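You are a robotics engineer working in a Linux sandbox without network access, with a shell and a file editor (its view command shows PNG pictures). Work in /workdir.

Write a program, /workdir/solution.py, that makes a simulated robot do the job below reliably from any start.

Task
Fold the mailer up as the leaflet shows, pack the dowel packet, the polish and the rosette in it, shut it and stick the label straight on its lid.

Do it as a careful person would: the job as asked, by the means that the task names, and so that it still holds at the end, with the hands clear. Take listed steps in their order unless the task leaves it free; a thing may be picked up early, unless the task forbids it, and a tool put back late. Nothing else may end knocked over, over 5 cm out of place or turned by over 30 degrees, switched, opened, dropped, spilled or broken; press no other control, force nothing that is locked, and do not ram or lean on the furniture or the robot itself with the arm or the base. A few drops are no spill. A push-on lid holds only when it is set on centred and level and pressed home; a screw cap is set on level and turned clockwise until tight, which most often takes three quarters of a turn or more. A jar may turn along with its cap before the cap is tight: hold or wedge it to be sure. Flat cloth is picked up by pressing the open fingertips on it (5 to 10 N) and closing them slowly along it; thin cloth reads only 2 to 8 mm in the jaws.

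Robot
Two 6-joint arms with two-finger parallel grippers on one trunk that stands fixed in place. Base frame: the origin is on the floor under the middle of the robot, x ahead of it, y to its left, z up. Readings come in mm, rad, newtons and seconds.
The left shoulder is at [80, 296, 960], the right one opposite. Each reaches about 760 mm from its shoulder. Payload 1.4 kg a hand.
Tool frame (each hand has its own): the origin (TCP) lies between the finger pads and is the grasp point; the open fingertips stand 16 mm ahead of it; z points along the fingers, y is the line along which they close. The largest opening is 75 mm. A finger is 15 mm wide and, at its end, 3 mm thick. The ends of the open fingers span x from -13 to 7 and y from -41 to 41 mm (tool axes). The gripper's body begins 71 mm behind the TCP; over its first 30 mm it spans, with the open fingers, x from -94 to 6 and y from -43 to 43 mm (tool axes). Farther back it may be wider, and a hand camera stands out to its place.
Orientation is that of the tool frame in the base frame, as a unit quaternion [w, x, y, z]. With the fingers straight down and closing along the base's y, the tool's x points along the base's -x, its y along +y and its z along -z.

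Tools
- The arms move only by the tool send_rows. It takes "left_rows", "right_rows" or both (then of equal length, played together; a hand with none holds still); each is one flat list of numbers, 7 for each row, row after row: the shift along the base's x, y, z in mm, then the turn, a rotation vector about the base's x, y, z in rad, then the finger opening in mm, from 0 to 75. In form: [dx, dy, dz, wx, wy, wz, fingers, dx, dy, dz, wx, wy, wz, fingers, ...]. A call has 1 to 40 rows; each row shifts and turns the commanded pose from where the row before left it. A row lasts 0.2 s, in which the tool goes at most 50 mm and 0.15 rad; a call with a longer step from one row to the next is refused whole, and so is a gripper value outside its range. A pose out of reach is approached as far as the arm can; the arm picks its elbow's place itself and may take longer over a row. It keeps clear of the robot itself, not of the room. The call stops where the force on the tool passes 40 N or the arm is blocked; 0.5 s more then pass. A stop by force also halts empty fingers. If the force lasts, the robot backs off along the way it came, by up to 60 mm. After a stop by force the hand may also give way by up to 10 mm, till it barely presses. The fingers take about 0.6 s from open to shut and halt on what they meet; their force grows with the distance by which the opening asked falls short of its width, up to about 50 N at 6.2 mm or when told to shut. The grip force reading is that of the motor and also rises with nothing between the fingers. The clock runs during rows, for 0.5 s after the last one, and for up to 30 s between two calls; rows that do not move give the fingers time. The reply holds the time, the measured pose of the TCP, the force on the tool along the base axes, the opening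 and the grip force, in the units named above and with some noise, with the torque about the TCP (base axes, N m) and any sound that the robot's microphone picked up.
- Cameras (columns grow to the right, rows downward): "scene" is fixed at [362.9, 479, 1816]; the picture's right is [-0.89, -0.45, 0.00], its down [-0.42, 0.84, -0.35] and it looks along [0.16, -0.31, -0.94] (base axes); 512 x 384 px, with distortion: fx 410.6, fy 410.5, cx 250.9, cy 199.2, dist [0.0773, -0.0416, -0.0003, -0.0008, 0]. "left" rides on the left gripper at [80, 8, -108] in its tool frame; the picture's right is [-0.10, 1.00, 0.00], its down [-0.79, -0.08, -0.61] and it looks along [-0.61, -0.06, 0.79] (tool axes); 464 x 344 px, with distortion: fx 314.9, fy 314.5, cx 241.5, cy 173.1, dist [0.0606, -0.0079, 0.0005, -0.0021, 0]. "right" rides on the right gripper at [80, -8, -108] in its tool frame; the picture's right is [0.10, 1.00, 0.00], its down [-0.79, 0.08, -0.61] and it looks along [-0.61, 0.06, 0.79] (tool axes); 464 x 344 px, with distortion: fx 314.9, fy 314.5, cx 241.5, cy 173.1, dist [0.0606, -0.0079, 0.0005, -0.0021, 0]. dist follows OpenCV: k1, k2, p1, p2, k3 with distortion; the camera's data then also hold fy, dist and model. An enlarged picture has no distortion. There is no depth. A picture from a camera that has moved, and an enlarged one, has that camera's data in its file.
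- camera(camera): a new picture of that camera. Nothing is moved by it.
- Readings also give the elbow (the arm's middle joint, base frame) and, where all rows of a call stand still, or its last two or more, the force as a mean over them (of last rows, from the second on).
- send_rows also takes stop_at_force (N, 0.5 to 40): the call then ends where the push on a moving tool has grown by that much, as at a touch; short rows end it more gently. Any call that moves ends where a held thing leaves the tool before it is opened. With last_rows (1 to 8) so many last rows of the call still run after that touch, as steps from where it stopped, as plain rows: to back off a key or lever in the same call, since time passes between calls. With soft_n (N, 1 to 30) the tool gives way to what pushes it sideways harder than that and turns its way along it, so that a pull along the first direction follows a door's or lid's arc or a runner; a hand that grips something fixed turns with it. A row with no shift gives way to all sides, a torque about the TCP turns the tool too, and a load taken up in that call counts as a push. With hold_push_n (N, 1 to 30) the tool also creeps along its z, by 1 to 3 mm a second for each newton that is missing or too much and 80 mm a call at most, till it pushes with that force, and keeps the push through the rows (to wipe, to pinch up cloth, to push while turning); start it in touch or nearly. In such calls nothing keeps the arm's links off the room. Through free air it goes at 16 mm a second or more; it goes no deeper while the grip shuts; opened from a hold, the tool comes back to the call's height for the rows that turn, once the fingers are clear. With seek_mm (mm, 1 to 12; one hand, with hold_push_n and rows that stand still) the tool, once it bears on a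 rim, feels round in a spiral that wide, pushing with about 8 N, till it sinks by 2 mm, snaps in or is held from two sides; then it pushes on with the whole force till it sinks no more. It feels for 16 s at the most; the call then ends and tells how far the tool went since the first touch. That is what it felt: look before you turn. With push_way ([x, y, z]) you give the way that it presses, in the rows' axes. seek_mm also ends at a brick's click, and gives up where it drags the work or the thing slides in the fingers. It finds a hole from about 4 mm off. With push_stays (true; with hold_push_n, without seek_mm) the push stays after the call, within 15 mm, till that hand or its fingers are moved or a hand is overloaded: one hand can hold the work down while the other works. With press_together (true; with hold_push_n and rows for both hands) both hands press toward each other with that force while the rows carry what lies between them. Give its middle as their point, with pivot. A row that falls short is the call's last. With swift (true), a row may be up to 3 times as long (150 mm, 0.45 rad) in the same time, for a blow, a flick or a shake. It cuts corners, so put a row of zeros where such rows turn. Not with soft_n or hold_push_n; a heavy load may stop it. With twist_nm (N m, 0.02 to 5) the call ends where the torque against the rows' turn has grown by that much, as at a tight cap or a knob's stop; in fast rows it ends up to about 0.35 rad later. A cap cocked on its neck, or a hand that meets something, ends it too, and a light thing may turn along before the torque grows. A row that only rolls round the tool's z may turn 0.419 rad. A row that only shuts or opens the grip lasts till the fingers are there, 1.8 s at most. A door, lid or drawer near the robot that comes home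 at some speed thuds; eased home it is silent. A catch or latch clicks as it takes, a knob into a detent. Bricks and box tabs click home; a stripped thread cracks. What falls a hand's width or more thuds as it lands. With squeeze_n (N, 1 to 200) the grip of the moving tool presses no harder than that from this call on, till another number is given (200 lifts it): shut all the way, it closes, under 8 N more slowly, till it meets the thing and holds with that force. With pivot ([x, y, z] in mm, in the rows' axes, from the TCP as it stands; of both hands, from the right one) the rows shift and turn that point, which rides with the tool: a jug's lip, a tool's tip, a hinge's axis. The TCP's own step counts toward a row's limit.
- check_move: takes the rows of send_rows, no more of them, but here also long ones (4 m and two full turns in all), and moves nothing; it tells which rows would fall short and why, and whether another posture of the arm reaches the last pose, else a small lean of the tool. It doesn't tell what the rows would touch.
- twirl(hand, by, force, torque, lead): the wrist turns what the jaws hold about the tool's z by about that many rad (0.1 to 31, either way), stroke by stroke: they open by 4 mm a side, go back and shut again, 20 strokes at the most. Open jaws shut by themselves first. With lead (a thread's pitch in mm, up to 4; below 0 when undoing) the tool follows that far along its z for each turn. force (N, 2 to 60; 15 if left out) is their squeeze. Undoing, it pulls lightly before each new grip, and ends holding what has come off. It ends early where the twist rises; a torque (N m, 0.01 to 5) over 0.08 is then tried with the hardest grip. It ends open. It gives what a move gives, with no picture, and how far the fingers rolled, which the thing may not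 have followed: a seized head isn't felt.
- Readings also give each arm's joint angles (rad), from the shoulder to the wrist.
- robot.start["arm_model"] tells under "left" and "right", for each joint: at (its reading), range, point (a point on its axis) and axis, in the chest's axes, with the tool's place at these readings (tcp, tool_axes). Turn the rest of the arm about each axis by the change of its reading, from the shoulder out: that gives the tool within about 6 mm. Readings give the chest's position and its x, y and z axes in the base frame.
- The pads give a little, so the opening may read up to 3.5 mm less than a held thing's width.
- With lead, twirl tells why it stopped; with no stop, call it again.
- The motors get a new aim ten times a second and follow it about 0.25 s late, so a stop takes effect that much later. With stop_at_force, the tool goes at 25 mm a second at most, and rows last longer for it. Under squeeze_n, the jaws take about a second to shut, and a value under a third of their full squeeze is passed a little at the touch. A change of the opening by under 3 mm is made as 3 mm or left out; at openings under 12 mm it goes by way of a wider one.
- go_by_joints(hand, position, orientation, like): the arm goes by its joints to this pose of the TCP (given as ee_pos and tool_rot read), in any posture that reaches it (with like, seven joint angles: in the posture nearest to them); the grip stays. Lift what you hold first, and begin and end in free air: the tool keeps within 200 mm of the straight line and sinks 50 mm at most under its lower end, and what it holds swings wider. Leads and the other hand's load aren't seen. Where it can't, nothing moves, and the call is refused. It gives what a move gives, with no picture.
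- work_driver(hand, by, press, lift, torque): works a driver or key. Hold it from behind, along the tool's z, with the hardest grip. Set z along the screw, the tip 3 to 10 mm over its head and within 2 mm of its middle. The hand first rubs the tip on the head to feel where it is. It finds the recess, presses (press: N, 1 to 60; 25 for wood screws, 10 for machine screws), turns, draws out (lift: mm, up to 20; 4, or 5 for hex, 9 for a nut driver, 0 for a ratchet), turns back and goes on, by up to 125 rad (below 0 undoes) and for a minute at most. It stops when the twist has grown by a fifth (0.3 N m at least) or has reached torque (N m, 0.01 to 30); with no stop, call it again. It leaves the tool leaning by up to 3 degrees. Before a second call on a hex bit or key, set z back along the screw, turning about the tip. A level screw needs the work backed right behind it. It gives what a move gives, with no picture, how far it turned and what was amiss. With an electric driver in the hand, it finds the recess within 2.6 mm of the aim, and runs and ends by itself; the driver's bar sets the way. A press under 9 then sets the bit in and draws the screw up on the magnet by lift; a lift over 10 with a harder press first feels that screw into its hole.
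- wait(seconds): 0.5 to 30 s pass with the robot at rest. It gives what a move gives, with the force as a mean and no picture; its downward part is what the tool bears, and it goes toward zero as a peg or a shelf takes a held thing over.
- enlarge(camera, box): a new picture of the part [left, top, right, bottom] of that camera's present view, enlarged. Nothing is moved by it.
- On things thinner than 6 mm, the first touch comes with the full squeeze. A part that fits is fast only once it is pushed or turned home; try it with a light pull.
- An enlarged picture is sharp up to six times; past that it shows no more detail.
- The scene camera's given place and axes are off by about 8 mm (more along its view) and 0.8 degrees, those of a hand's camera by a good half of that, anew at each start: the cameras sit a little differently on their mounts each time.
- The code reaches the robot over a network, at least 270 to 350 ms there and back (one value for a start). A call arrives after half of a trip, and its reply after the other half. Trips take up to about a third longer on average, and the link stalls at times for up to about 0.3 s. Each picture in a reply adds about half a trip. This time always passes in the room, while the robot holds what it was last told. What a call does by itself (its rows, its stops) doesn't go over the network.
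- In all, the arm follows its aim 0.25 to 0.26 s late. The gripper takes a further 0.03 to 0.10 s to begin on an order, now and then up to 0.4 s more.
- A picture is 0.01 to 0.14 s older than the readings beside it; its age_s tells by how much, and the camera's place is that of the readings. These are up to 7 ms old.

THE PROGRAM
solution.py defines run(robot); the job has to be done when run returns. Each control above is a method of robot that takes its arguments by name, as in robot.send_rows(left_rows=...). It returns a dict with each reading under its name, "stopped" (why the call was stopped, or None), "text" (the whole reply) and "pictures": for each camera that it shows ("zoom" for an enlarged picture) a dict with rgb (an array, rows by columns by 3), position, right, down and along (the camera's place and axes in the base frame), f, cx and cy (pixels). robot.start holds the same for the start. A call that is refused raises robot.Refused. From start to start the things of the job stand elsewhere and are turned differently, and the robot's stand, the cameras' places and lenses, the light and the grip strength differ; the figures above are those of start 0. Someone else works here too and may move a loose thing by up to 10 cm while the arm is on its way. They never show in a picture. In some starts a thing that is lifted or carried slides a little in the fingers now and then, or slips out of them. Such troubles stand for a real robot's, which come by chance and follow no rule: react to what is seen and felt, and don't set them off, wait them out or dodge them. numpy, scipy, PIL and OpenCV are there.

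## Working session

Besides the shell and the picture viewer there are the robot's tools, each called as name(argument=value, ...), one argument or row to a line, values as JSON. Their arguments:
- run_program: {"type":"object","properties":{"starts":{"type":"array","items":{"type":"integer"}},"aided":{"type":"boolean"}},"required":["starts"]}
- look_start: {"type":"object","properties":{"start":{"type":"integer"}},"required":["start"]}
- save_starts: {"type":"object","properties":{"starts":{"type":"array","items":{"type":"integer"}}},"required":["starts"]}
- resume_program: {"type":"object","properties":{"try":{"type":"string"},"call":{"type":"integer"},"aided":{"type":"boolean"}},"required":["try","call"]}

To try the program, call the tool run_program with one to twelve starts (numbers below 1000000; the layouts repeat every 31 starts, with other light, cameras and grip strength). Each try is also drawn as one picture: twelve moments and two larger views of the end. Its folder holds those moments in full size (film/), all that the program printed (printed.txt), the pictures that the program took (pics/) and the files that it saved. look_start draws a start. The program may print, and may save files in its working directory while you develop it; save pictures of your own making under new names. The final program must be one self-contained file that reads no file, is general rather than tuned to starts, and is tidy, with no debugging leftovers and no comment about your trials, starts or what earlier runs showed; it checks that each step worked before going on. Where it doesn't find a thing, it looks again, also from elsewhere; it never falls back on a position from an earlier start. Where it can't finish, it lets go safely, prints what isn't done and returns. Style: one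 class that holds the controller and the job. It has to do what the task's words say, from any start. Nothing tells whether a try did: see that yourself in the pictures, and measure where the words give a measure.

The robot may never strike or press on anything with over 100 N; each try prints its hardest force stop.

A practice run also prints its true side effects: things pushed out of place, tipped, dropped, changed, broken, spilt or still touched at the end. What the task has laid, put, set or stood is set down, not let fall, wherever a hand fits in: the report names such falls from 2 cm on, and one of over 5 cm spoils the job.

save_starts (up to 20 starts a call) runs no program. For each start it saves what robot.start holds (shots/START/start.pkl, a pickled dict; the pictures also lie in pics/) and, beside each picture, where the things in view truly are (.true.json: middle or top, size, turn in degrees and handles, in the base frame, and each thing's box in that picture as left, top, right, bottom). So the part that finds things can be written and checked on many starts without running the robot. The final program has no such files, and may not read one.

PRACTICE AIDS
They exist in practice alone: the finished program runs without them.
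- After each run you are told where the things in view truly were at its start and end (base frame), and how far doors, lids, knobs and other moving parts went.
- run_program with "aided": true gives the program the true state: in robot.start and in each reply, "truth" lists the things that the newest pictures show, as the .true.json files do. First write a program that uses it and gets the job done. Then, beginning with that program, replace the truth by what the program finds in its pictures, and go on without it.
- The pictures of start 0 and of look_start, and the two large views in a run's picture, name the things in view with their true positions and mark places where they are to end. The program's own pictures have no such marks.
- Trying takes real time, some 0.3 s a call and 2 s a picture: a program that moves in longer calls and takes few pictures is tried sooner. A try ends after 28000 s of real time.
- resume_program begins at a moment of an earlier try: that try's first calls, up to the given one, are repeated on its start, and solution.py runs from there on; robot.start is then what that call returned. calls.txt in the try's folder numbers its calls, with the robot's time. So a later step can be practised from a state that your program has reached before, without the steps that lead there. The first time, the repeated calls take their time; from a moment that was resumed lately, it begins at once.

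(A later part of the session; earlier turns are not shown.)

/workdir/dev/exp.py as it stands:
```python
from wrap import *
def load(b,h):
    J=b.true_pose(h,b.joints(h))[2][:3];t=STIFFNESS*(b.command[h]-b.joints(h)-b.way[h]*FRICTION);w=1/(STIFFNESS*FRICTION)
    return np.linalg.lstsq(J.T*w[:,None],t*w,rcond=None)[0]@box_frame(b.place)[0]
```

```bash
cd /workdir/dev; wc -l src/*.py wrap.py exp.py off.py; cat build.sh l.sh; cat src/10_head.py src/20_arm.py
```

```text
  332 src/10_head.py
  331 src/20_arm.py
  233 src/30_vision.py
  126 src/40_find.py
   85 src/45_inspect.py
  157 src/50_plan.py
  136 src/60_fold.py
  103 src/70_do.py
   84 wrap.py
    4 exp.py
   32 off.py
 1623 total
#!/bin/sh
cat /workdir/dev/src/*.py > /workdir/dev/job.py
#!/bin/sh
d=$(ls -d /workdir/runs/${1:-*}* | tail -1); echo $d; cut -c1-${2:-260} $d/log.txt
"""Fold a mailer from its flat blank, pack three things in it, shut it and label it.

Units are mm, N and degrees; joint angles are in rad. Poses are those of the true fingertips. The box's own frame
has its origin under the middle of the base, x to the right of the box, y toward the lid and z up.
"""
from itertools import product

import cv2
import numpy as np
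from scipy.ndimage import distance_transform_edt, map_coordinates, uniform_filter1d
from scipy.optimize import least_squares
from scipy.sparse import csr_matrix
from scipy.sparse.csgraph import dijkstra
from scipy.spatial import cKDTree
from scipy.spatial.distance import cdist
from scipy.spatial.transform import Rotation

TABLE = 740.0
CARD = 3.0
X, Y, Z = np.eye(3)
MIDDLE = np.array([450.0, 150.0, TABLE])

SIDES = {"left": -1, "right": 1}
OTHER = {"left": "right", "right": "left"}
JOINTS = [0, 1, 3, 4, 5, 6]
TIP = np.array([-1.0, 0.0, 16.0])
DOWN = np.diag([-1.0, 1.0, -1.0])
FRICTION = np.radians([0.33, 1.2, 0.9, 0.85, 0.75, 0.7])
DEADBAND = np.radians([0.05, 0.05, 0.07, 0.1, 0.1, 0.3])
PLAY = np.radians([0.2, 0.08, 0.05, 0.06, 0.1, 0.09])
STIFFNESS = np.array([80e3, 80e3, 80e3, 11e3, 11e3, 11e3])
# Spread of an arm's errors: joint zeros, foot shift and tilt, camera shift and turn, sag, link lengths.
ARM_ERRORS = np.r_[0.015, 0.03, 0.03, 0.04, 0.04, 0.05, [10.0] * 3, 0.006, 0.012, 0.005, [4.5] * 3, [0.007] * 3,
                   0.002, 0.002, 0.01, [3.0] * 4]
ARM_USUAL = np.r_[np.zeros(10), -0.022, np.zeros(10), -5, 0, -2, -3]

# Balls that cover a hand, from the fingertips back: x, y, z from the tips, the finger they ride on, radius.
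HAND = np.array([(x, s * y, z, s, r) for x, y, z, r in
                 [(0, 1, -5, 6), (-1, 2, -17, 7), (-13, 2, -20, 7), (-4, 5, -38, 10), (-24, 5, -40, 10),
                  (-7, 9, -60, 13), (-30, 9, -60, 13), (-50, 9, -66, 13),
                  (-10, 12, -80, 15), (-44, 12, -80, 15), (-78, 12, -82, 15)] for s in (-1, 1)]
                + [(x, y, -101, 0, 17) for x in (-9, -44, -78) for y in (-40, -14, 14, 40)]
                + [(-44, 0, -140, 0, 36), (-44, 0, -182, 0, 38), (8, 0, -135, 0, 14), (35, 0, -133, 0, 13),
                   (58, 0, -130, 0, 13), (84, 0, -127, 0, 26)], float)
# Points along the four edges of a finger, from the tip of its pad.
FINGER = np.array([(x, y, -back) for back in np.arange(0, 56, 1.5)
                   for x in (7, -7 - 0.75 * back) for y in (0, np.interp(back, (0, 2, 28, 58), (1.5, 3, 7, 19)))])
# Balls along the links: link, part of its length, radius.
ARM = [(2, 0.5, 40), (1, 1.0, 42), (1, 0.8, 38), (1, 0.6, 40), (1, 0.4, 44), (1, 0.2, 50), (1, 0.0, 52), (0, 0.6, 45)]
RADII = np.r_[HAND[:, 4], [r for _, _, r in ARM]]
# How much nearer each ball may come to the card and the table while the fingers work on them.
TOUCH = np.r_[[60] * 6, [16] * 16, np.zeros(len(RADII) - 22)]

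# The blank's right half: parent, a point on the hinge, the way out from the hinge, outline.
HALF_BLANK = {
    "base": (None, (0, 0), (0, 1), [(0, -51.6), (93.2, -51.6), (93.2, 51.6), (0, 51.6)]),
    "front wall": ("base", (0, -51.6), (0, -1),
                   [(0, -93), (5.2, -94.4), (9.1, -98.2), (10.5, -103.8), (89.7, -103.8), (89.7, -51.6), (0, -51.6)]),
    "back wall": ("base", (0, 51.6), (0, 1), [(0, 51.6), (89.7, 51.6), (89.7, 104.6), (0, 104.6)]),
    "lid": ("back wall", (0, 104.6), (0, 1), [(0, 104.6), (81.5, 104.6), (81.5, 204), (0, 204)]),
    "tuck": ("lid", (0, 204), (0, 1),
             [(0, 204), (77, 204), (77, 229.5), (75.6, 237), (70.7, 245.3), (63, 250.2), (55, 251.7), (0, 251.7)]),
    "front ear": ("front wall", (89.7, -72), (1, 0),
                  [(89.7, -101.8), (111, -100.4), (135.5, -85.8), (135.5, -58.3), (131.5, -54), (89.7, -54)]),
    "back ear": ("back wall", (89.7, 72), (1, 0),
                 [(89.7, 54.7), (131.5, 54.7), (135.7, 58.5), (135.7, 86), (111, 100.6), (89.7, 102.3)]),
    "wing": ("lid", (81.5, 162), (1, 0), [(81.5, 107), (88.5, 108.3), (96.5, 112), (104.5, 118.5), (112, 127.5),
                                          (125.4, 149.5), (125.4, 182.5), (81.5, 197.5)]),
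    "outer wall": ("base", (93.2, 0), (1, 0),
                   [(93.2, -51.6), (100, -52.6), (146.2, -52.6), (146.2, 52.4), (100, 52.4), (93.2, 51.6)]),
    "wall top": ("outer wall", (146.2, 0), (1, 0), [(146.2, -48.8), (153.15, -48.4), (153.15, 48.4), (146.2, 48.8)]),
    "inner wall": ("wall top", (153.15, 0), (1, 0), [(153.15, -48.4), (202, -45.7), (202, -9), (204.4, -8),
                                                     (204.4, 8), (202, 9), (202, 45.7), (153.15, 48.4)]),
}
# Each wall with the last panel in its row, and the row's length.
ROWS = {"front wall": ("front wall", 52.2), "back wall": ("tuck", 200.1),
        "left outer wall": ("left inner wall", 108.8), "right outer wall": ("right inner wall", 108.8)}
SLOT = (83.6, 88.0, 10.7)
# A crease gives way at this moment for each mm of its length, and keeps a share of the angle beyond its give.
CREASE, KEEPS, GIVE = 0.75, 0.6, 12.0
BALANCE = np.array([0.0, 52.0, 0.0])

# The things to pack: length, width (0 if round), height.
THINGS = {"dowel packet": (56, 36, 20), "polish": (45, 0, 18), "rosette": (42, 0, 18)}
LABEL = (60.0, 80.0)
FEEDER = (120.0, 118.0, 75.0)
CELL = 4.0
GRID = np.stack(np.meshgrid(np.arange(120, 1000, CELL), np.arange(-680, 760, CELL), [TABLE], indexing="ij"), -1)[:, :, 0]


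def vec(*a):
    return np.array(a, float)


def unit(v):
    return v / np.linalg.norm(v, axis=-1, keepdims=True)


def exp(v):
    return cv2.Rodrigues(np.asarray(v, float))[0]


def log(R):
    w = 0.5 * vec(R[2, 1] - R[1, 2], R[0, 2] - R[2, 0], R[1, 0] - R[0, 1])
    s, c = np.linalg.norm(w), 0.5 * (np.trace(R) - 1)
    if s < 1e-4:
        return w if c > 0 else cv2.Rodrigues(R)[0].ravel()
    return w * np.arctan2(s, c) / s


def turn(axis, degrees):
    return exp(np.asarray(axis) * np.radians(degrees))


def cos(degrees):
    return np.cos(np.radians(degrees))


def sin(degrees):
    return np.sin(np.radians(degrees))


def heading(v):
    return np.degrees(np.arctan2(v[1], v[0]))


def wrap(degrees, period=360):
    return (degrees + period / 2) % period - period / 2


def cross(a, b):
    return np.stack([a[..., 1] * b[..., 2] - a[..., 2] * b[..., 1], a[..., 2] * b[..., 0] - a[..., 0] * b[..., 2],
                     a[..., 0] * b[..., 1] - a[..., 1] * b[..., 0]], -1)


def dot(a, b):
    return (a * b).sum(-1)


def tool_axes(along, across):
    """Axes of a hand whose fingers point one way and close as nearly as they can along another."""
    z = unit(np.asarray(along, float))
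    y = unit(across - z * (z @ across))
    return np.array([cross(y, z), y, z]).T


def pusher(push, tilt, lean, flip):
    """Axes of a hand that closes along a level way; its tips tilt ahead along that way and lean to its left."""
    tilted = turn(cross(Z, push), -tilt)
    return tool_axes(tilted @ turn(push, lean) @ -Z, flip * tilted @ push)


def leaning(rng, most, count):
    """Random axes of a hand that points down or leans by up to so much."""
    angles = rng.uniform((0, 0, -180), (360, most, 180), (count, 3))
    return Rotation.from_euler("ZYZ", angles, degrees=True).as_matrix() @ DOWN


def camera_axes(pic):
    u, _, vt = np.linalg.svd(np.array([pic["right"], pic["down"], pic["along"]], float).T)
    return u @ vt


def pixel(d, pic):
    """Pixels of points given in the camera's own axes."""
    z = np.maximum(d[..., 2], 1.0)
    x, y = d[..., 0] / z, d[..., 1] / z
    k = pic.get("dist", np.zeros(5))
    r2 = np.minimum(x * x + y * y, 2.0)
    m = 1 + k[0] * r2 + k[1] * r2 * r2
    return np.stack([pic["f"] * (x * m + 2 * k[2] * x * y + k[3] * (r2 + 2 * x * x)) + pic["cx"],
                     pic.get("fy", pic["f"]) * (y * m + k[2] * (r2 + 2 * y * y) + 2 * k[3] * x * y) + pic["cy"]], -1)


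def project(points, pic):
    return pixel((points - pic["at"]) @ pic["R"], pic)


def rays(uv, pic):
    """Unit rays through pixels, in the base frame."""
    d = np.zeros(np.shape(uv)[:-1] + (3,)) + Z
    for _ in range(4):
        d[..., :2] += (uv - pixel(d, pic)) / pic["f"]
    return unit(d) @ pic["R"].T


def sample(image, uv, outside=0.0):
    return map_coordinates(image, np.moveaxis(uv[..., ::-1], -1, 0), order=1, cval=outside)


def on_plane(uv, pic, z):
    """Where the rays through pixels meet a level plane."""
    d = rays(np.asarray(uv, float), pic)
    return pic["at"] + d * ((z - pic["at"][2]) / np.minimum(d[..., 2], -1e-3))[..., None]


def blobs(mask):
    """Outlines of the separate parts of a mask."""
    found = cv2.findContours(mask.astype(np.uint8), cv2.RETR_EXTERNAL, cv2.CHAIN_APPROX_NONE)[0]
    return [contour[:, 0] for contour in found if len(contour) > 12]


def filled(shape, polygon):
    return cv2.fillPoly(np.zeros(shape, np.uint8), [np.round(polygon).astype(np.int32)], 1) > 0


def hull(points):
    return cv2.convexHull(np.asarray(points, np.float32))[:, 0]


def block(middle, size, yaw=0.0):
    """Points through a box, or a disc if it has no width, that stands at a place on the table."""
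    length, width, height = size
    if width:
        plan = np.array(list(product(*(np.linspace(-a / 2, a / 2, int(a / 10) + 2) for a in (length, width)))))
    else:
        plan = np.array([(r * cos(a), r * sin(a)) for r in (length / 5, length / 2) for a in range(0, 360, 20)])
    points = [np.c_[plan, np.full(len(plan), z)] for z in np.linspace(0, height, int(height / 12) + 2)]
    return np.concatenate(points) @ turn(Z, yaw).T + vec(middle[0], middle[1], TABLE)


def disc(radius):
    return cv2.getStructuringElement(cv2.MORPH_ELLIPSE, (2 * radius + 1,) * 2)


def blank_panels():
    """Each panel's hinge, its map (4 pixels a mm), and points over its face and along its rim."""
    panels = {}
    for part, (parent, hinge, way, outline) in HALF_BLANK.items():
        outline = np.array(outline, float)
        if way[0] == 0:
            layouts = [(part, parent, 1, np.r_[outline, outline[::-1] * [-1, 1]])]
        else:
            layouts = [(f"{side} {part}", parent if parent in panels else f"{side} {parent}", s, outline[::s] * [s, 1])
                       for side, s in SIDES.items()]
        for name, mother, s, polygon in layouts:
            polygon = polygon[(polygon[:, 0] != 0) | (part == "front wall") & (polygon[:, 1] < -60)]
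            loops = [polygon] + [vec((a, -SLOT[2]), (a, SLOT[2]), (b, SLOT[2]), (b, -SLOT[2]))
                                 for a, b in (SLOT[:2], (-SLOT[1], -SLOT[0])) if part == "base"]
            rim, normals = [], []
            for loop in loops:
                for a, b in zip(loop, np.roll(loop, -1, 0)):
                    length = np.linalg.norm(b - a)
                    count = int((length - 1) / 4)
                    for u in (np.arange(count) + 0.5) / max(count, 1):
                        rim.append([*(a + (b - a) * (1.5 + u * (length - 3)) / length), CARD / 2])
                        normals.append([(b - a)[1] / length, (a - b)[0] / length, 0])
            corner = polygon.min(0) - 1
            image = np.zeros((4 * (np.ptp(polygon, axis=0) + 2)).astype(int)[::-1], np.uint8)
            cv2.fillPoly(image, [np.round(4 * (loop - corner)).astype(np.int32) for loop in loops], 1)
            face = np.argwhere(image[14::28, 14::28])[:, ::-1] * 7 + 3.5 + corner
            out = vec(s * way[0], way[1], 0)
            panels[name] = dict(parent=mother, hinge=vec(s * hinge[0], hinge[1], CARD / 2), out=out, axis=cross(out, Z),
                                corner=corner, map=image, rim=np.array(rim), normals=np.array(normals),
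                                points=np.r_[rim, np.c_[face, np.full(len(face), CARD / 2)]],
                                chain=[name] + (panels[mother]["chain"] if mother else []))
            reach = (polygon - panels[name]["hinge"][:2]) @ out[:2]
            panels[name]["moment"] = CREASE * np.ptp(polygon[reach < 1] @ cross(out, Z)[:2])
    return panels


PANELS = blank_panels()
NAMES = list(PANELS)


def panel_frames(angles):
    """For each panel, the turn and shift that take it from the flat blank to its folded place."""
    frames = {"base": (np.eye(3), np.zeros(3))}
    for name in NAMES[1:]:
        panel = PANELS[name]
        R, t = frames[panel["parent"]]
        folded = R @ turn(panel["axis"], angles[name])
        frames[name] = folded, t + (R - folded) @ panel["hinge"]
    return frames


def card_points(angles):
    return np.concatenate([PANELS[name]["points"] @ R.T + t for name, (R, t) in panel_frames(angles).items()])


def over(name, points):
    """Which points, given in the flat blank's frame, lie over or under a panel."""
    panel = PANELS[name]
    size = np.array(panel["map"].shape[::-1])
    u, v = np.clip(4 * (points[:, :2] - panel["corner"]) + 0.5, 0, size - 1).astype(int).T
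    return panel["map"][v, u] > 0


def touching(angles, name, point, R, lead):
    """Where a pad's tip is when its finger touches a panel's outer face near a point, and the way that it pushes.

    The finger is the one on the side of the tool's y given by lead; with lead 0 the fingers are shut."""
    axes, shift = panel_frames(angles)[name]
    finger = np.concatenate([FINGER * [1, side, 1] for side in ([lead] if lead else [1, -1])])
    points = finger @ R.T @ axes + point
    return axes @ (point - points[over(name, points), 2].max(initial=0) * Z) + shift, axes[:, 2]


def sole(R, opening=0.0):
    """How far the fingers' lowest corner lies below the middle of their tips."""
    return -min(((FINGER * [1, s, 1] + s * opening / 2 * Y) @ R[2]).min() for s in (1, -1))


def spring(name, rest, angle):
    """The moment with which a crease resists at an angle."""
    return PANELS[name]["moment"] * np.clip((angle - rest) / (max(rest, 0) * (1 / KEEPS - 1) + GIVE), 0.02, 1)


def stop(tip, R, opening=0.0, folds=None, force=0 * Z):
    """A pose on a hand's way in the box's frame, with the folds that have changed by then and the push it takes."""
    return dict(tip=tip, R=R, opening=opening, folds=folds or {}, force=force)


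def cast(origin, directions, frames):
    """The panel that each ray meets first (-1 for none), and how far off."""
    first, distance = np.full(len(directions), -1), np.full(len(directions), 1e5)
    for name, (R, t) in frames.items():
        o, d = (origin - t) @ R, directions @ R
        far = ((CARD if o[2] > CARD / 2 else 0) - o[2]) / np.where(d[:, 2] == 0, 1e-9, d[:, 2])
        hit = over(name, o + far[:, None] * d) & (far > 0) & (far < distance)
        first[hit], distance[hit] = NAMES.index(name), far[hit]
    return first, distance
< truncated lines 340-403 >
        fix = self.fix[hand] if fix is None else fix
        p, R, points, axes = self.forward(hand, q + fix[:6])
        lever = p + R @ vec(-40, 0, -120) - points[1:4]
        sag = fix[18:21] * (lever[:, 0] * axes[1:4, 1] - lever[:, 1] * axes[1:4, 0]) / 100
        move = sag @ cross(axes[1:4], p - points[1:4]) + fix[21:25] @ unit(np.diff(points[:5], axis=0))
        tilt = exp(fix[9:12])
        R = tilt @ exp(sag @ axes[1:4]) @ R
        tip = tilt @ (p + move - MIDDLE) + MIDDLE + fix[6:9] + R @ TIP
        return tip, R, np.vstack([cross(axes, p + R @ TIP - points).T, axes.T])

    def solve(self, hand, tips, Rs):
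        """Rough joint angles for many poses at once, and how far they keep from the joints' limits."""
        c, fix = self.chain[hand], self.fix[hand]
        tilt, (offset, upper, fore, knuckle) = exp(fix[9:12]), c["bones"] + fix[21:25]
        Rs = tilt.T @ Rs
        w = (tips - MIDDLE - fix[6:9]) @ tilt + MIDDLE - Rs @ c["hand"] - c["foot"]
        out = unit(w * [1, 1, 0])
        side, z = cross(Z, out), Rs[..., 2]
        pitch = np.arctan2(dot(z, out), z[..., 2]) % (2 * np.pi)
        r, h = dot(w, out) - offset - knuckle * np.sin(pitch), w[..., 2] - knuckle * np.cos(pitch)
        bend = np.arccos(np.clip((r * r + h * h - upper ** 2 - fore ** 2) / (2 * upper * fore), -1, 1))
        lean = np.arctan2(r, h) - np.arctan2(fore * np.sin(bend), upper + fore * np.cos(bend))
        q = np.stack([-np.arctan2(out[..., 1], out[..., 0]), lean, bend, pitch - lean - bend,
                      np.arcsin(np.clip(dot(z, side), -1, 1)),
                      np.arctan2(-dot(Rs[..., 0], side), dot(Rs[..., 1], side))], -1)
        q = q * c["sign"] + c["zero"] - fix[:6]
        low, high = c["range"].T
        return q, np.minimum(np.minimum(q - low, high - q).min(-1), bend - 0.3)

    def balls(self, hand, q, opening):
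        """Centres of the balls that cover an arm, for many joint angles at once."""
        c, fix = self.chain[hand], self.fix[hand]
        a = np.moveaxis((q + fix[:6] - c["zero"]) * c["sign"], -1, 0)[..., None]
        out = X * np.cos(a[0]) - Y * np.sin(a[0])
        side = cross(Z, out)
        bones = c["bones"] + fix[21:25]
        points = [c["foot"] + bones[0] * out]
        for length, pitch in zip(bones[1:], np.cumsum(a[1:4], 0)):
            along = out * np.sin(pitch) + Z * np.cos(pitch)
            points.append(points[-1] + length * along)
        z, y = along * np.cos(a[4]) + side * np.sin(a[4]), side * np.cos(a[4]) - along * np.sin(a[4])
        y = y * np.cos(a[5]) + cross(y, z) * np.sin(a[5])
        local = HAND[:, :3] + c["hand"] + np.multiply.outer(opening, HAND[:, 3])[..., None] * Y / 2
        centres = np.concatenate([points[3][..., None, :] + local @ np.stack([cross(y, z), y, z], -2),
                                  np.stack([points[i] + u * (points[i + 1] - points[i]) for i, u, _ in ARM], -2)], -2)
        return (centres - MIDDLE) @ exp(fix[9:12]).T + MIDDLE + fix[6:9]

    def inverse(self, hand, tip, R, q=None):
        """Joint angles for a true fingertip pose."""
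        weight = vec(1, 1, 1, 120, 120, 120)
        low, high = self.chain[hand]["range"].T + [[0.03], [-0.03]]
        low[2] += 0.25
        q = np.clip(self.solve(hand, tip, R)[0] if q is None else q, low, high)
        for _ in range(30):
            p1, R1, J = self.true_pose(hand, q)
            e = np.r_[tip - p1, log(R @ R1.T)] * weight
            if np.linalg.norm(e) < 0.05:
                break
            J = J * weight[:, None]
            step = np.linalg.solve(J.T @ J + 10 * np.eye(6), J.T @ e)
            q = np.clip(q + step * min(1.0, 0.4 / np.abs(step).max()), low, high)
        if np.linalg.norm(e) > 5:
            raise Failure(f"the {hand} hand cannot reach {np.round(tip)}")
        return q

    def joints(self, hand):
        """The motors' angles, steadied with the reading of the TCP."""
        q = np.array(self.now[hand + "_joint angles"], float)[JOINTS]
        p, _, points, axes = self.forward(hand, q)
        J = cross(axes, p - points).T
        return q + J.T @ np.linalg.solve(J @ J.T + 200 ** 2 * np.eye(3), self.now[hand + "_ee_pos"] - p)

    def links(self, hand):
        return self.joints(hand) - PLAY * self.way[hand]

    def pose(self, hand):
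        return self.true_pose(hand, self.links(hand))[:2]

    def goal(self, hand):
        return self.true_pose(hand, self.aim[hand])[:2]

    def force(self, hand):
        return np.array(self.now[hand + "_wrist_force"], float)

    def width(self, hand):
        return self.now[hand + "_gripper_width"]

    # ---------------------------------------------------------------- motion

    def call(self, name, **args):
        reply = getattr(self.robot, name)(**args)
        if "left_ee_pos" in reply:
            self.now = reply
        return reply

    def play(self, plans, **options):
        """Send lists of (commanded joint angles, opening), one list for each hand."""
        count = max(len(plan) for plan in plans.values())
        for first in range(0, count, 40):
            args = {}
            for hand, plan in plans.items():
                rows = []
                p0, R0 = self.forward(hand, self.command[hand])[:2]
                for i in range(first, min(count, first + 40)):
                    self.command[hand], self.grip[hand] = plan[min(i, len(plan) - 1)]
                    p1, R1 = self.forward(hand, self.command[hand])[:2]
                    rows += [*(p1 - p0), *log(R1 @ R0.T), self.grip[hand]]
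                    p0, R0 = p1, R1
                args[hand + "_rows"] = [float(v) for v in rows]
            reply = self.call("send_rows", **args, **options)
            if reply["stopped"] or "out of reach" in reply["text"]:
                reply["stopped"] = reply["stopped"] or "out of reach"
                for hand in plans:
                    self.command[hand], self.aim[hand] = self.joints(hand), self.links(hand)
                    self.adrift.add(hand)
                break
        return reply

    def track(self, hand, path):
        """Commands that take the joints along (angles, opening, force), ahead of their friction."""
        plan, last, (low, high) = [], self.command[hand], self.band[hand]
        at = self.links(hand)
        lead = np.clip(last - at, low - PLAY, high + PLAY)
        for q, grip, force in path:
            moves = np.abs(q - at) > DEADBAND
            self.way[hand] = np.where(moves, np.sign(q - at), self.way[hand])
            lead = np.where(moves, np.where(q > at, high + PLAY, low - PLAY), lead)
            at = np.where(moves, q, at)
            steps = [at + lead]
            if force is not None:
                give = self.true_pose(hand, q)[2][:3].T @ force / STIFFNESS
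                hold = (high + low) / 2 + (high - low) / 2 * np.tanh(give / 0.005)
                steps = [q + give + np.where(np.abs(q - self.aim[hand]) > 4e-4, lead, hold)]
            if not plan and np.abs(steps[0] - q + self.aim[hand] - last).max() > 0.01:
                steps.insert(0, steps[0] - q + self.aim[hand])
            for step in steps:
                (p0, R0), (p1, R1) = self.forward(hand, last)[:2], self.forward(hand, step)[:2]
                n = int(max(np.linalg.norm(p1 - p0) / 46, np.linalg.norm(log(R1 @ R0.T)) / 0.135)) + 1
                plan += [(last + (step - last) * (i + 1) / n, grip) for i in range(n)]
                last = step
            self.aim[hand] = q
        return plan

    def learn_friction(self, hand, before):
        """After a move through free air, the joints' lags show their friction here."""
        q = self.joints(hand)
        lag = self.command[hand] - q
        for edge, s in zip(self.band[hand], (-1, 1)):
            shown = (self.way[hand] == s) & ((np.abs(q - before) > 0.002) | (s * lag > s * edge))
            edge[shown] = s * np.clip(s * lag, 0.4 * FRICTION, 1.7 * FRICTION)[shown]

    def trace(self, hand, stops, step):
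        """Joint path along straight lines through stops of (tip, axes, opening, force); None keeps a value."""
        q, grip, path = self.aim[hand], self.grip[hand], []
        p0, R0 = self.goal(hand)
        for stop in stops:
            p1, R1, opening, force = (*stop, None, None, None)[:4]
            p1, R1 = p0 if p1 is None else p1, R0 if R1 is None else R1
            start, grip = grip, grip if opening is None else float(opening)
            spin = log(R1 @ R0.T)
            n = int(max(np.linalg.norm(p1 - p0) / step, np.linalg.norm(spin) / min(0.12, step / 100),
                        abs(grip - start) / (2 * step))) + 1
            for u in (np.arange(n) + 1) / n:
                q = self.inverse(hand, p0 + (p1 - p0) * u, exp(spin * u) @ R0, q)
                path.append((q, start + (grip - start) * u, force))
            p0, R0 = p1, R1
        return path

    def move(self, hand, *stops, step=15.0, exact=None, rest=0, **options):
        return self.move_both({hand: stops}, step, exact, rest, **options)

    def move_both(self, stops, step=15.0, exact=None, rest=0, **options):
        """With exact (mm), the move ends in free air and is repeated till the tips are that near their goal."""
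        before = {hand: self.joints(hand) for hand in stops}
        paths = {hand: self.trace(hand, way, step) for hand, way in stops.items()}
        plans = {hand: self.track(hand, path) for hand, path in paths.items()}
        reply = self.play({hand: plan + plan[-1:] * (3 if exact else rest) for hand, plan in plans.items()}, **options)
        for again in (True, True, True, False) if exact and not reply["stopped"] else ():
            plans = {}
            for hand in before:
                self.learn_friction(hand, before[hand])
                (p, R), (goal, axes) = self.pose(hand), self.goal(hand)
                if again and np.linalg.norm(np.r_[p - goal, 50 * log(R @ axes.T)]) > exact:
                    plan = self.track(hand, [(self.aim[hand], self.grip[hand], None)])
                    plans[hand] = plan + plan[-1:] * 2
            before = {hand: self.joints(hand) for hand in plans}
            if plans:
                self.play(plans)
        return reply

    def map_room(self, without=None):
        """Work out how far each place over the table is from all that stands on it, but for the mailer."""
        groups = [thing["points"] for name, thing in self.things.items() if name != without]
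        index = np.round((np.concatenate([self.clutter, self.feeder, *groups]) - GRID[0, 0]) / (2 * CELL)).astype(int)
        free = np.ones((*GRID[::2, ::2].shape[:2], 64), bool)
        free[tuple(index[((index >= 0) & (index < free.shape)).all(1)].T)] = free[-1, -1, -1] = False
        self.room = 2 * CELL * distance_transform_edt(free).astype(np.float32) - 2

    def clearance(self, points):
        """How far points are from the robot's stand and from the things on the table."""
        x, y, z = np.moveaxis(points, -1, 0)
        plate = np.hypot(np.maximum(x - 168, 0), np.maximum(z - 853, 0))
        feet = np.hypot(np.maximum(np.hypot(x - 60, np.abs(y) - 300) - 62, 0), np.maximum(z - 985, 0))
        index = np.moveaxis(points - GRID[0, 0], -1, 0) / (2 * CELL)
        return np.min([plate, feet, map_coordinates(self.room, index, order=1, mode="nearest")], 0)

    def gaps(self, balls, card=None, place=None, other=None, touch=0.0):
        """Each ball's distance from the table, the card, the robot's body, the other things and the other arm."""
        gap = np.hypot(np.maximum(balls[..., 2] - TABLE, 0), np.maximum(self.edge - balls[..., 0], 0))
        if card is not None:
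            M, origin = box_frame(place)
            gap = np.minimum(gap, card.query((balls - origin) @ M, distance_upper_bound=100)[0] - CARD / 2)
        gap = np.minimum(gap + touch, self.clearance(balls))
        if other is not None:
            gap = np.minimum(gap, (cdist(balls.reshape(-1, 3), other) - RADII).min(1).reshape(gap.shape))
        return gap - RADII

    def surroundings(self, hand):
        other = self.balls(OTHER[hand], self.links(OTHER[hand]), self.width(OTHER[hand]))
        card = None if self.place is None else cKDTree(card_points(self.angles))
        return card, self.place, other

    def travel(self, hand, goal, opening=None, load=0.0):
        """Go by the joints, round whatever is in the way; a load reaches that far round the fingertips."""
        start, around = self.aim[hand], self.surroundings(hand)
        opening = self.grip[hand] if opening is None else opening
        extra = load * (np.arange(len(RADII)) < 2)

        def spare(q):
            return np.minimum(*(self.gaps(self.balls(hand, q, w), *around) for w in (opening, self.grip[hand]))) - extra

        def line(a, b, step):
            n = int(np.abs((b - a) * [1.3, 1.3, 1.1, 0.8, 0.8, 0.6]).max() / step) + 1
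            return a + (b - a) * (np.arange(n)[:, None] + 1) / n

        def clear(route):
            q = np.concatenate([line(a, b, 0.035) for a, b in zip(route, route[1:])])
            needs = [np.minimum(spare(end) - 1 + 40 * np.abs(q - end).max(1)[:, None], 25) for end in (start, goal)]
            return (spare(q) > np.minimum(*needs)).all()

        def raised(q, amount):
            return np.clip(q + amount * (vec(0, -0.4, 0, 0.25, 0, 0) + self.rng.normal(0, 0.18, 6)), low, high)

        low, high = self.chain[hand]["range"].T + [[0.1], [-0.1]]
        low[2] += 0.45
        routes = [[start, goal]]
        for amount in np.linspace(0.3, 2.5, 120):
            routes += [[start, raised((start + goal) / 2, amount), goal],
                       [start, raised(start, amount / 2), raised(goal, amount / 2), goal]]
        route = next((route for route in routes if clear(route)), None)
        if route is None:
            raise Failure(f"the {hand} arm finds no free way")
        path = [(q, opening, None) for a, b in zip(route, route[1:]) for q in line(a, b, 0.075)]
        plan = self.track(hand, path)
        if self.play({hand: plan + plan[-1:]})["stopped"]:
            raise Failure(f"the {hand} arm met something on its way")
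        if hand in self.adrift and not load:
            self.restate(hand)

    def restate(self, hand):
        """After a stop the commanded pose is known only roughly, so set it anew."""
        p, R = self.forward(hand, self.command[hand])[:2]
        try:
            self.call("go_by_joints", hand=hand, position=p.tolist(), like=self.now[hand + "_joint angles"],
                      orientation=np.roll(Rotation.from_matrix(R).as_quat(), 1).tolist())
            self.adrift.discard(hand)
        except self.robot.Refused:
            pass

    def go(self, hand, tip, R, opening=None, load=0.0):
        self.travel(hand, self.inverse(hand, tip, R), opening, load)

    def park(self, *hands):
        for hand in hands:
            out = vec(0.45, -0.9 * SIDES[hand], 0)
            self.go(hand, self.chain[hand]["foot"] + 270 * out, turn(Z, heading(out)) @ DOWN)
```

```bash
cd /workdir/dev; cat wrap.py exp.py off.py; cat ../solution.py
```

```text
import pickle,json,sys,os,time,traceback,glob,subprocess
from job import *
def fmt(x):
    if isinstance(x,(np.ndarray,float,np.floating)): return np.round(x,1).tolist()
    return x
LOC={'mailer':(0,0),'mailer back wall':(0,78.2),'mailer front wall':(0,-77.8),'mailer lid':(0,154.4)}
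for s_,n_ in((1,'right'),(-1,'left')):
    for k_,v_ in{'back ear':(112,76.7),'front ear':(112.2,-76.6),'inner wall':(178.8,0),'outer wall':(120,0),'wall top':(149.8,0),'lid wing':(101,155.4)}.items():LOC[f'mailer {n_} {k_}']=(s_*v_[0],v_[1])
def truepose(T):
    T=[t for t in T if t['name'] in LOC and t['centre'][2]<743]
    a=np.array([complex(*LOC[t['name']]) for t in T]);b=np.array([complex(*t['centre'][:2]) for t in T])
    z=((b-b.mean())*np.conj(a-a.mean())).sum();z/=abs(z);o=b.mean()-z*a.mean();return vec(o.real,o.imag,np.degrees(np.angle(z)))
STD={'time','chest position','chest axes'}|{h+'_'+k for h in SIDES for k in('ee_pos','tool_rot','wrist_force','moment','gripper_width','grip_force','joint angles','elbow')}
def short(n): return ''.join(w[0] for w in n.split())
def pname(t): return t['name'][7:].replace('lid wing','wing').replace('lid tuck','tuck').replace('tuck flap','tuck')
class Dev(MailerJob):
    def __init__(s,robot,resume=None):
        f=open('log.txt','w')
        if resume:
            s.__dict__.update(pickle.load(open(glob.glob(f'/workdir/runs/{resume[0]}*/st_{resume[1]}.pkl')[0],'rb')));s.robot=robot
            if s.feeder is None: s.feeder=np.zeros((0,3))
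            s.map_room()
        else:
            s.n=0;s.truth={};s.fresh=[];super().__init__(robot);s.upd(robot.start)
        s.f=f;s.keep=True
    def upd(s,r):
        if r.get('truth'): s.fresh=[t['name'] for t in r['truth']]
        for t in r.get('truth') or []: s.truth[t['name']]=t
    def say(s,*a): print(f'[{s.n}]',*map(fmt,a),file=s.f,flush=True)
    note=say
    def mark(s,name=''):
        pickle.dump({k:v for k,v in s.__dict__.items() if k not in('robot','f','room')},open(f'st_{s.n}.pkl','wb'));s.say('MARK',name,'t',s.now['time'])
    def call(s,name,**k):
        before={h:s.joints(h) for h in SIDES};r=super().call(name,**k);s.n+=1;s.upd(r)
        if name=='send_rows' and getattr(s,'verbose',0):
            for h in SIDES:
                if h+'_rows' in k:
                    D=lambda a:' '.join(f'{v:5.2f}' for v in np.degrees(a));q=s.joints(h);M,o=box_frame(s.place)
                    s.say(h[0],len(k[h+'_rows'])//7,'dq',D(q-before[h]),'| lag',D(s.command[h]-q),'| e',D(s.aim[h]-s.links(h)),'| lo',D(s.band[h][0][:3]),'hi',D(s.band[h][1][:3]),(s.pose(h)[0]-s.goal(h)[0])@M)
        if r.get('stopped'): s.say('STOPPED',r['stopped'])
        for l in r['text'].split('\n'):
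            if name=='send_rows' and l.split(':')[0] not in STD and 'joints allow' not in l and 'mean force' not in l and 'stops so far' not in l and 'stopped in' not in l: s.say('TEXT',l[:300])
        return r
    def play(s,plans,**k):
        s.lastplan=[a for a,_ in list(plans.values())[0]]
        return super().play(plans,**k)
    def look(s,hand=None,box=None):
        pic=super().look(hand,box)
        if s.keep:
            name=f"p{s.n:04d}{(hand or 's')[0]}"
            cv2.imwrite(name+'.png',pic['rgb'][:,:,::-1])
            d={k:v for k,v in pic.items() if k not in('rgb','warmth','light','hidden')}
            d.update(hidden=cv2.imencode('.png',pic['hidden'])[1],truth={n:s.truth[n] for n in s.fresh},place=s.place,angles=dict(s.angles),poses={h:(*s.pose(h),s.width(h),s.links(h)) for h in SIDES})
            pickle.dump(d,open(name+'.pic','wb'))
        return pic
    def tang(s):
        return ' '.join(short(pname(t))+'='+str(int(t['now'])) for t in s.truth.values() if t.get('now') and t['name'] in s.fresh)
    def take_truth(s):
        for t in s.truth.values():
            if 'now' in t and pname(t) in s.angles and t['name'] in s.fresh: s.angles[pname(t)]=float(t['now'])
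    def st(s,h,tag=''):
        p,R=s.pose(h);g,G=s.goal(h);M,o=box_frame(s.place)
        s.say(tag,h[0],'tipM',(p-o)@M,'err',(p-g)@M,'rerr',np.degrees(np.linalg.norm(log(R@G.T))),'F',s.force(h)@M,'g',s.width(h))
    def tq(s,h,tag=''):
        q=s.joints(h);p,R,pts,ax=s.forward(h,q);J=np.vstack([cross(ax,p-pts).T/1000,ax.T]);t=-J.T@np.r_[s.force(h),s.now[h+'_moment']];lag=s.command[h]-q
        s.say(tag,h[0],'lag',np.degrees(lag),'tq',np.round(t,2).tolist(),'K',(t/lag).round().tolist(),'F',s.force(h))
    def W(s,p,R=None,g=None,F=None):
        M,o=box_frame(s.place)
        return (None if p is None else o+M@vec(*p),None if R is None else M@R,g,None if F is None else M@vec(*F))
    def snap(s,name='',p=(0,0,20),w=420):
        pic=s.zoom(s.W(p)[0],w);t=s.truth.get('mailer inside');s.say(name,s.tang(),'| in',t and (t.get('top'),t['yaw']));return pic
    def peek(s,tag='peek'):
        if getattr(s,'peeking',1): s.snap(tag,w=520,p=(0,30,30))
    def check(s,guesses=({},),hands=SIDES):
        t=time.time();s.inspect(guesses,hands);s.say('seen',s.place,' '.join(f'{short(n)}={a:.0f}' for n,a in s.angles.items() if abs(a)>.5),'| true',s.tang(),s.tplace(),round(time.time()-t,1))
    def tplace(s):
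        t=s.truth.get('mailer inside');m=s.truth.get('mailer');return t and (t.get('top') or t.get('centre'),t['yaw']),m and (m['centre'],m['yaw'])
def loadpic(f):
    d=pickle.load(open(f[:-4]+'.pic','rb'));d['rgb']=cv2.imread(f[:-4]+'.png')[:,:,::-1].copy();d['hidden']=cv2.imdecode(d['hidden'],0)
    rgb=cv2.GaussianBlur(d['rgb'].astype(np.float32),(0,0),.7);d['warmth']=1.25*rgb[...,0]-rgb[...,2];d['light']=100*np.log(rgb.mean(2)+20)
    return d
def loadstate(run,n):
    s=Dev.__new__(Dev);s.__dict__.update(pickle.load(open(glob.glob(f'/workdir/runs/{run}*/st_{n}.pkl')[0],'rb')));s.f=sys.stdout;s.map_room();return s

from wrap import *
def load(b,h):
    J=b.true_pose(h,b.joints(h))[2][:3];t=STIFFNESS*(b.command[h]-b.joints(h)-b.way[h]*FRICTION);w=1/(STIFFNESS*FRICTION)
    return np.linalg.lstsq(J.T*w[:,None],t*w,rcond=None)[0]@box_frame(b.place)[0]
from wrap import *
class Fake:
    class Refused(Exception): pass
    def __init__(s,i): s.start=pickle.load(open(f'/workdir/shots/{i}/start.pkl','rb'))
    def camera(s,camera): return dict(pictures={camera:dict(s.start['pictures'][camera])})
    def enlarge(s,camera,box):
        p=dict(s.start['pictures'][camera]);p['rgb']=p['rgb'];return dict(pictures={'zoom':p})
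def fake(i):
    b=MailerJob(Fake(i));T=json.load(open(glob.glob(f'/workdir/shots/{i}/pics/*scene*.true.json')[0]))
    return b,{t['name']:t for t in (T if isinstance(T,list) else T['things'])}
def sheet(ims,n,name='a'):
    ims=list(ims)
    while len(ims)%n: ims.append(ims[0]*0)
    cv2.imwrite(f'/workdir/pics/{name}.png',np.vstack([np.hstack(ims[i:i+n]) for i in range(0,len(ims),n)]))
LAY=pickle.load(open('/workdir/dev/layouts.pkl','rb'))
def world(i):
    b,T=fake(i);L=LAY[i];b.place=L['place'].copy();b.edge=L['edge'];b.end=L['end'];c=L['clutter'];b.clutter=c[(c[:,0]>b.edge+360)|((c[:,1]>380)&(c[:,2]<770)&(c[:,0]>b.edge+120))]
    b.note=lambda *a:print('   ',*map(fmt,a))
    if 'label' in T: b.note_label((vec(*T['label']['centre']),T['label']['yaw']-90))
    else: b.note_label((vec(T['label feeder']['centre'][0]-43,T['label feeder']['centre'][1],815),180))
    b.things={n:dict(middle=vec(*T[n]['centre']),yaw=T[n]['yaw'],points=block(T[n]['centre'],THINGS[n],T[n]['yaw'])) for n in THINGS if n in T}
    b.map_room();return b
def diag(b,w,place,room=None,top=3):
    M,o=box_frame(place)
    for hand in SIDES:
        q,sl=b.solve(hand,o+w['tip']@M.T,M@w['R']);balls=b.balls(hand,q,w['opening'])
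        G=np.stack([b.gaps(balls[:,i],c,place,touch=TOUCH) for i,c in enumerate(w['cards'])],1)
        sp=np.minimum(G.min((1,2)),80*sl.min(1)-2.6)
        for i in np.argsort(-sp)[:top]:
            s_,k=np.unravel_index(G[i].argmin(),G[i].shape);lo,hi=b.chain[hand]['range'].T;j=sl[i].argmin()
            print(hand,i,w.get('settings',[0]*999)[i],'gap',G[i].min().round(1),'stop',s_,'ball',k,HAND[k].tolist() if k<len(HAND) else ARM[k-len(HAND)],'at',((balls[i,s_,k]-o)@M).round(),'slack',sl[i].min().round(2),'stop',j,'joint',np.minimum(q[i,j]-lo,hi-q[i,j]).argmin())
        if w['holds']: print('  holds for',OTHER[hand],len(b.rate(OTHER[hand],w['holds'],place)[0]),'of',len(w['holds']['tip']))
import sys; sys.path.insert(0,'/workdir/dev')
from exp import *
def run(robot):
    b=Dev(robot,('039',157));D=[]
    try:
        b.go('right',vec(430,-120,900),DOWN,0);b.go('left',vec(430,250,900),DOWN,0)
        def step(d,n=1,rest=0,tag=''):
            b.play({h:[(b.command[h]+np.radians(d)*(i+1)/n*vec(1,1,-1,1,1,1),0) for i in list(range(n))+[n-1]*rest] for h in SIDES})
            rec(tag)
        def rec(tag):
            D.append((tag,{h:(b.command[h].copy(),b.joints(h),np.array(b.now[h+'_joint angles'])[JOINTS],b.force(h),np.array(b.now[h+'_moment'])) for h in SIDES}))
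        rec('0')
        for s,n in((1,26),(-1,40),(1,14)):
            for _ in range(n): step(.3*s,tag='a')
        for d,n in((4,1),(-4,1),(4,2),(-4,2),(4,5),(-4,5),(4,10),(-4,10)):
            step(d*1.5,n*2,tag=f'b{n}')
            for w in(.5,2): b.call('wait',seconds=w);rec('w')
        pickle.dump(D,open('D.pkl','wb'))
    except Exception: b.say(traceback.format_exc())
```

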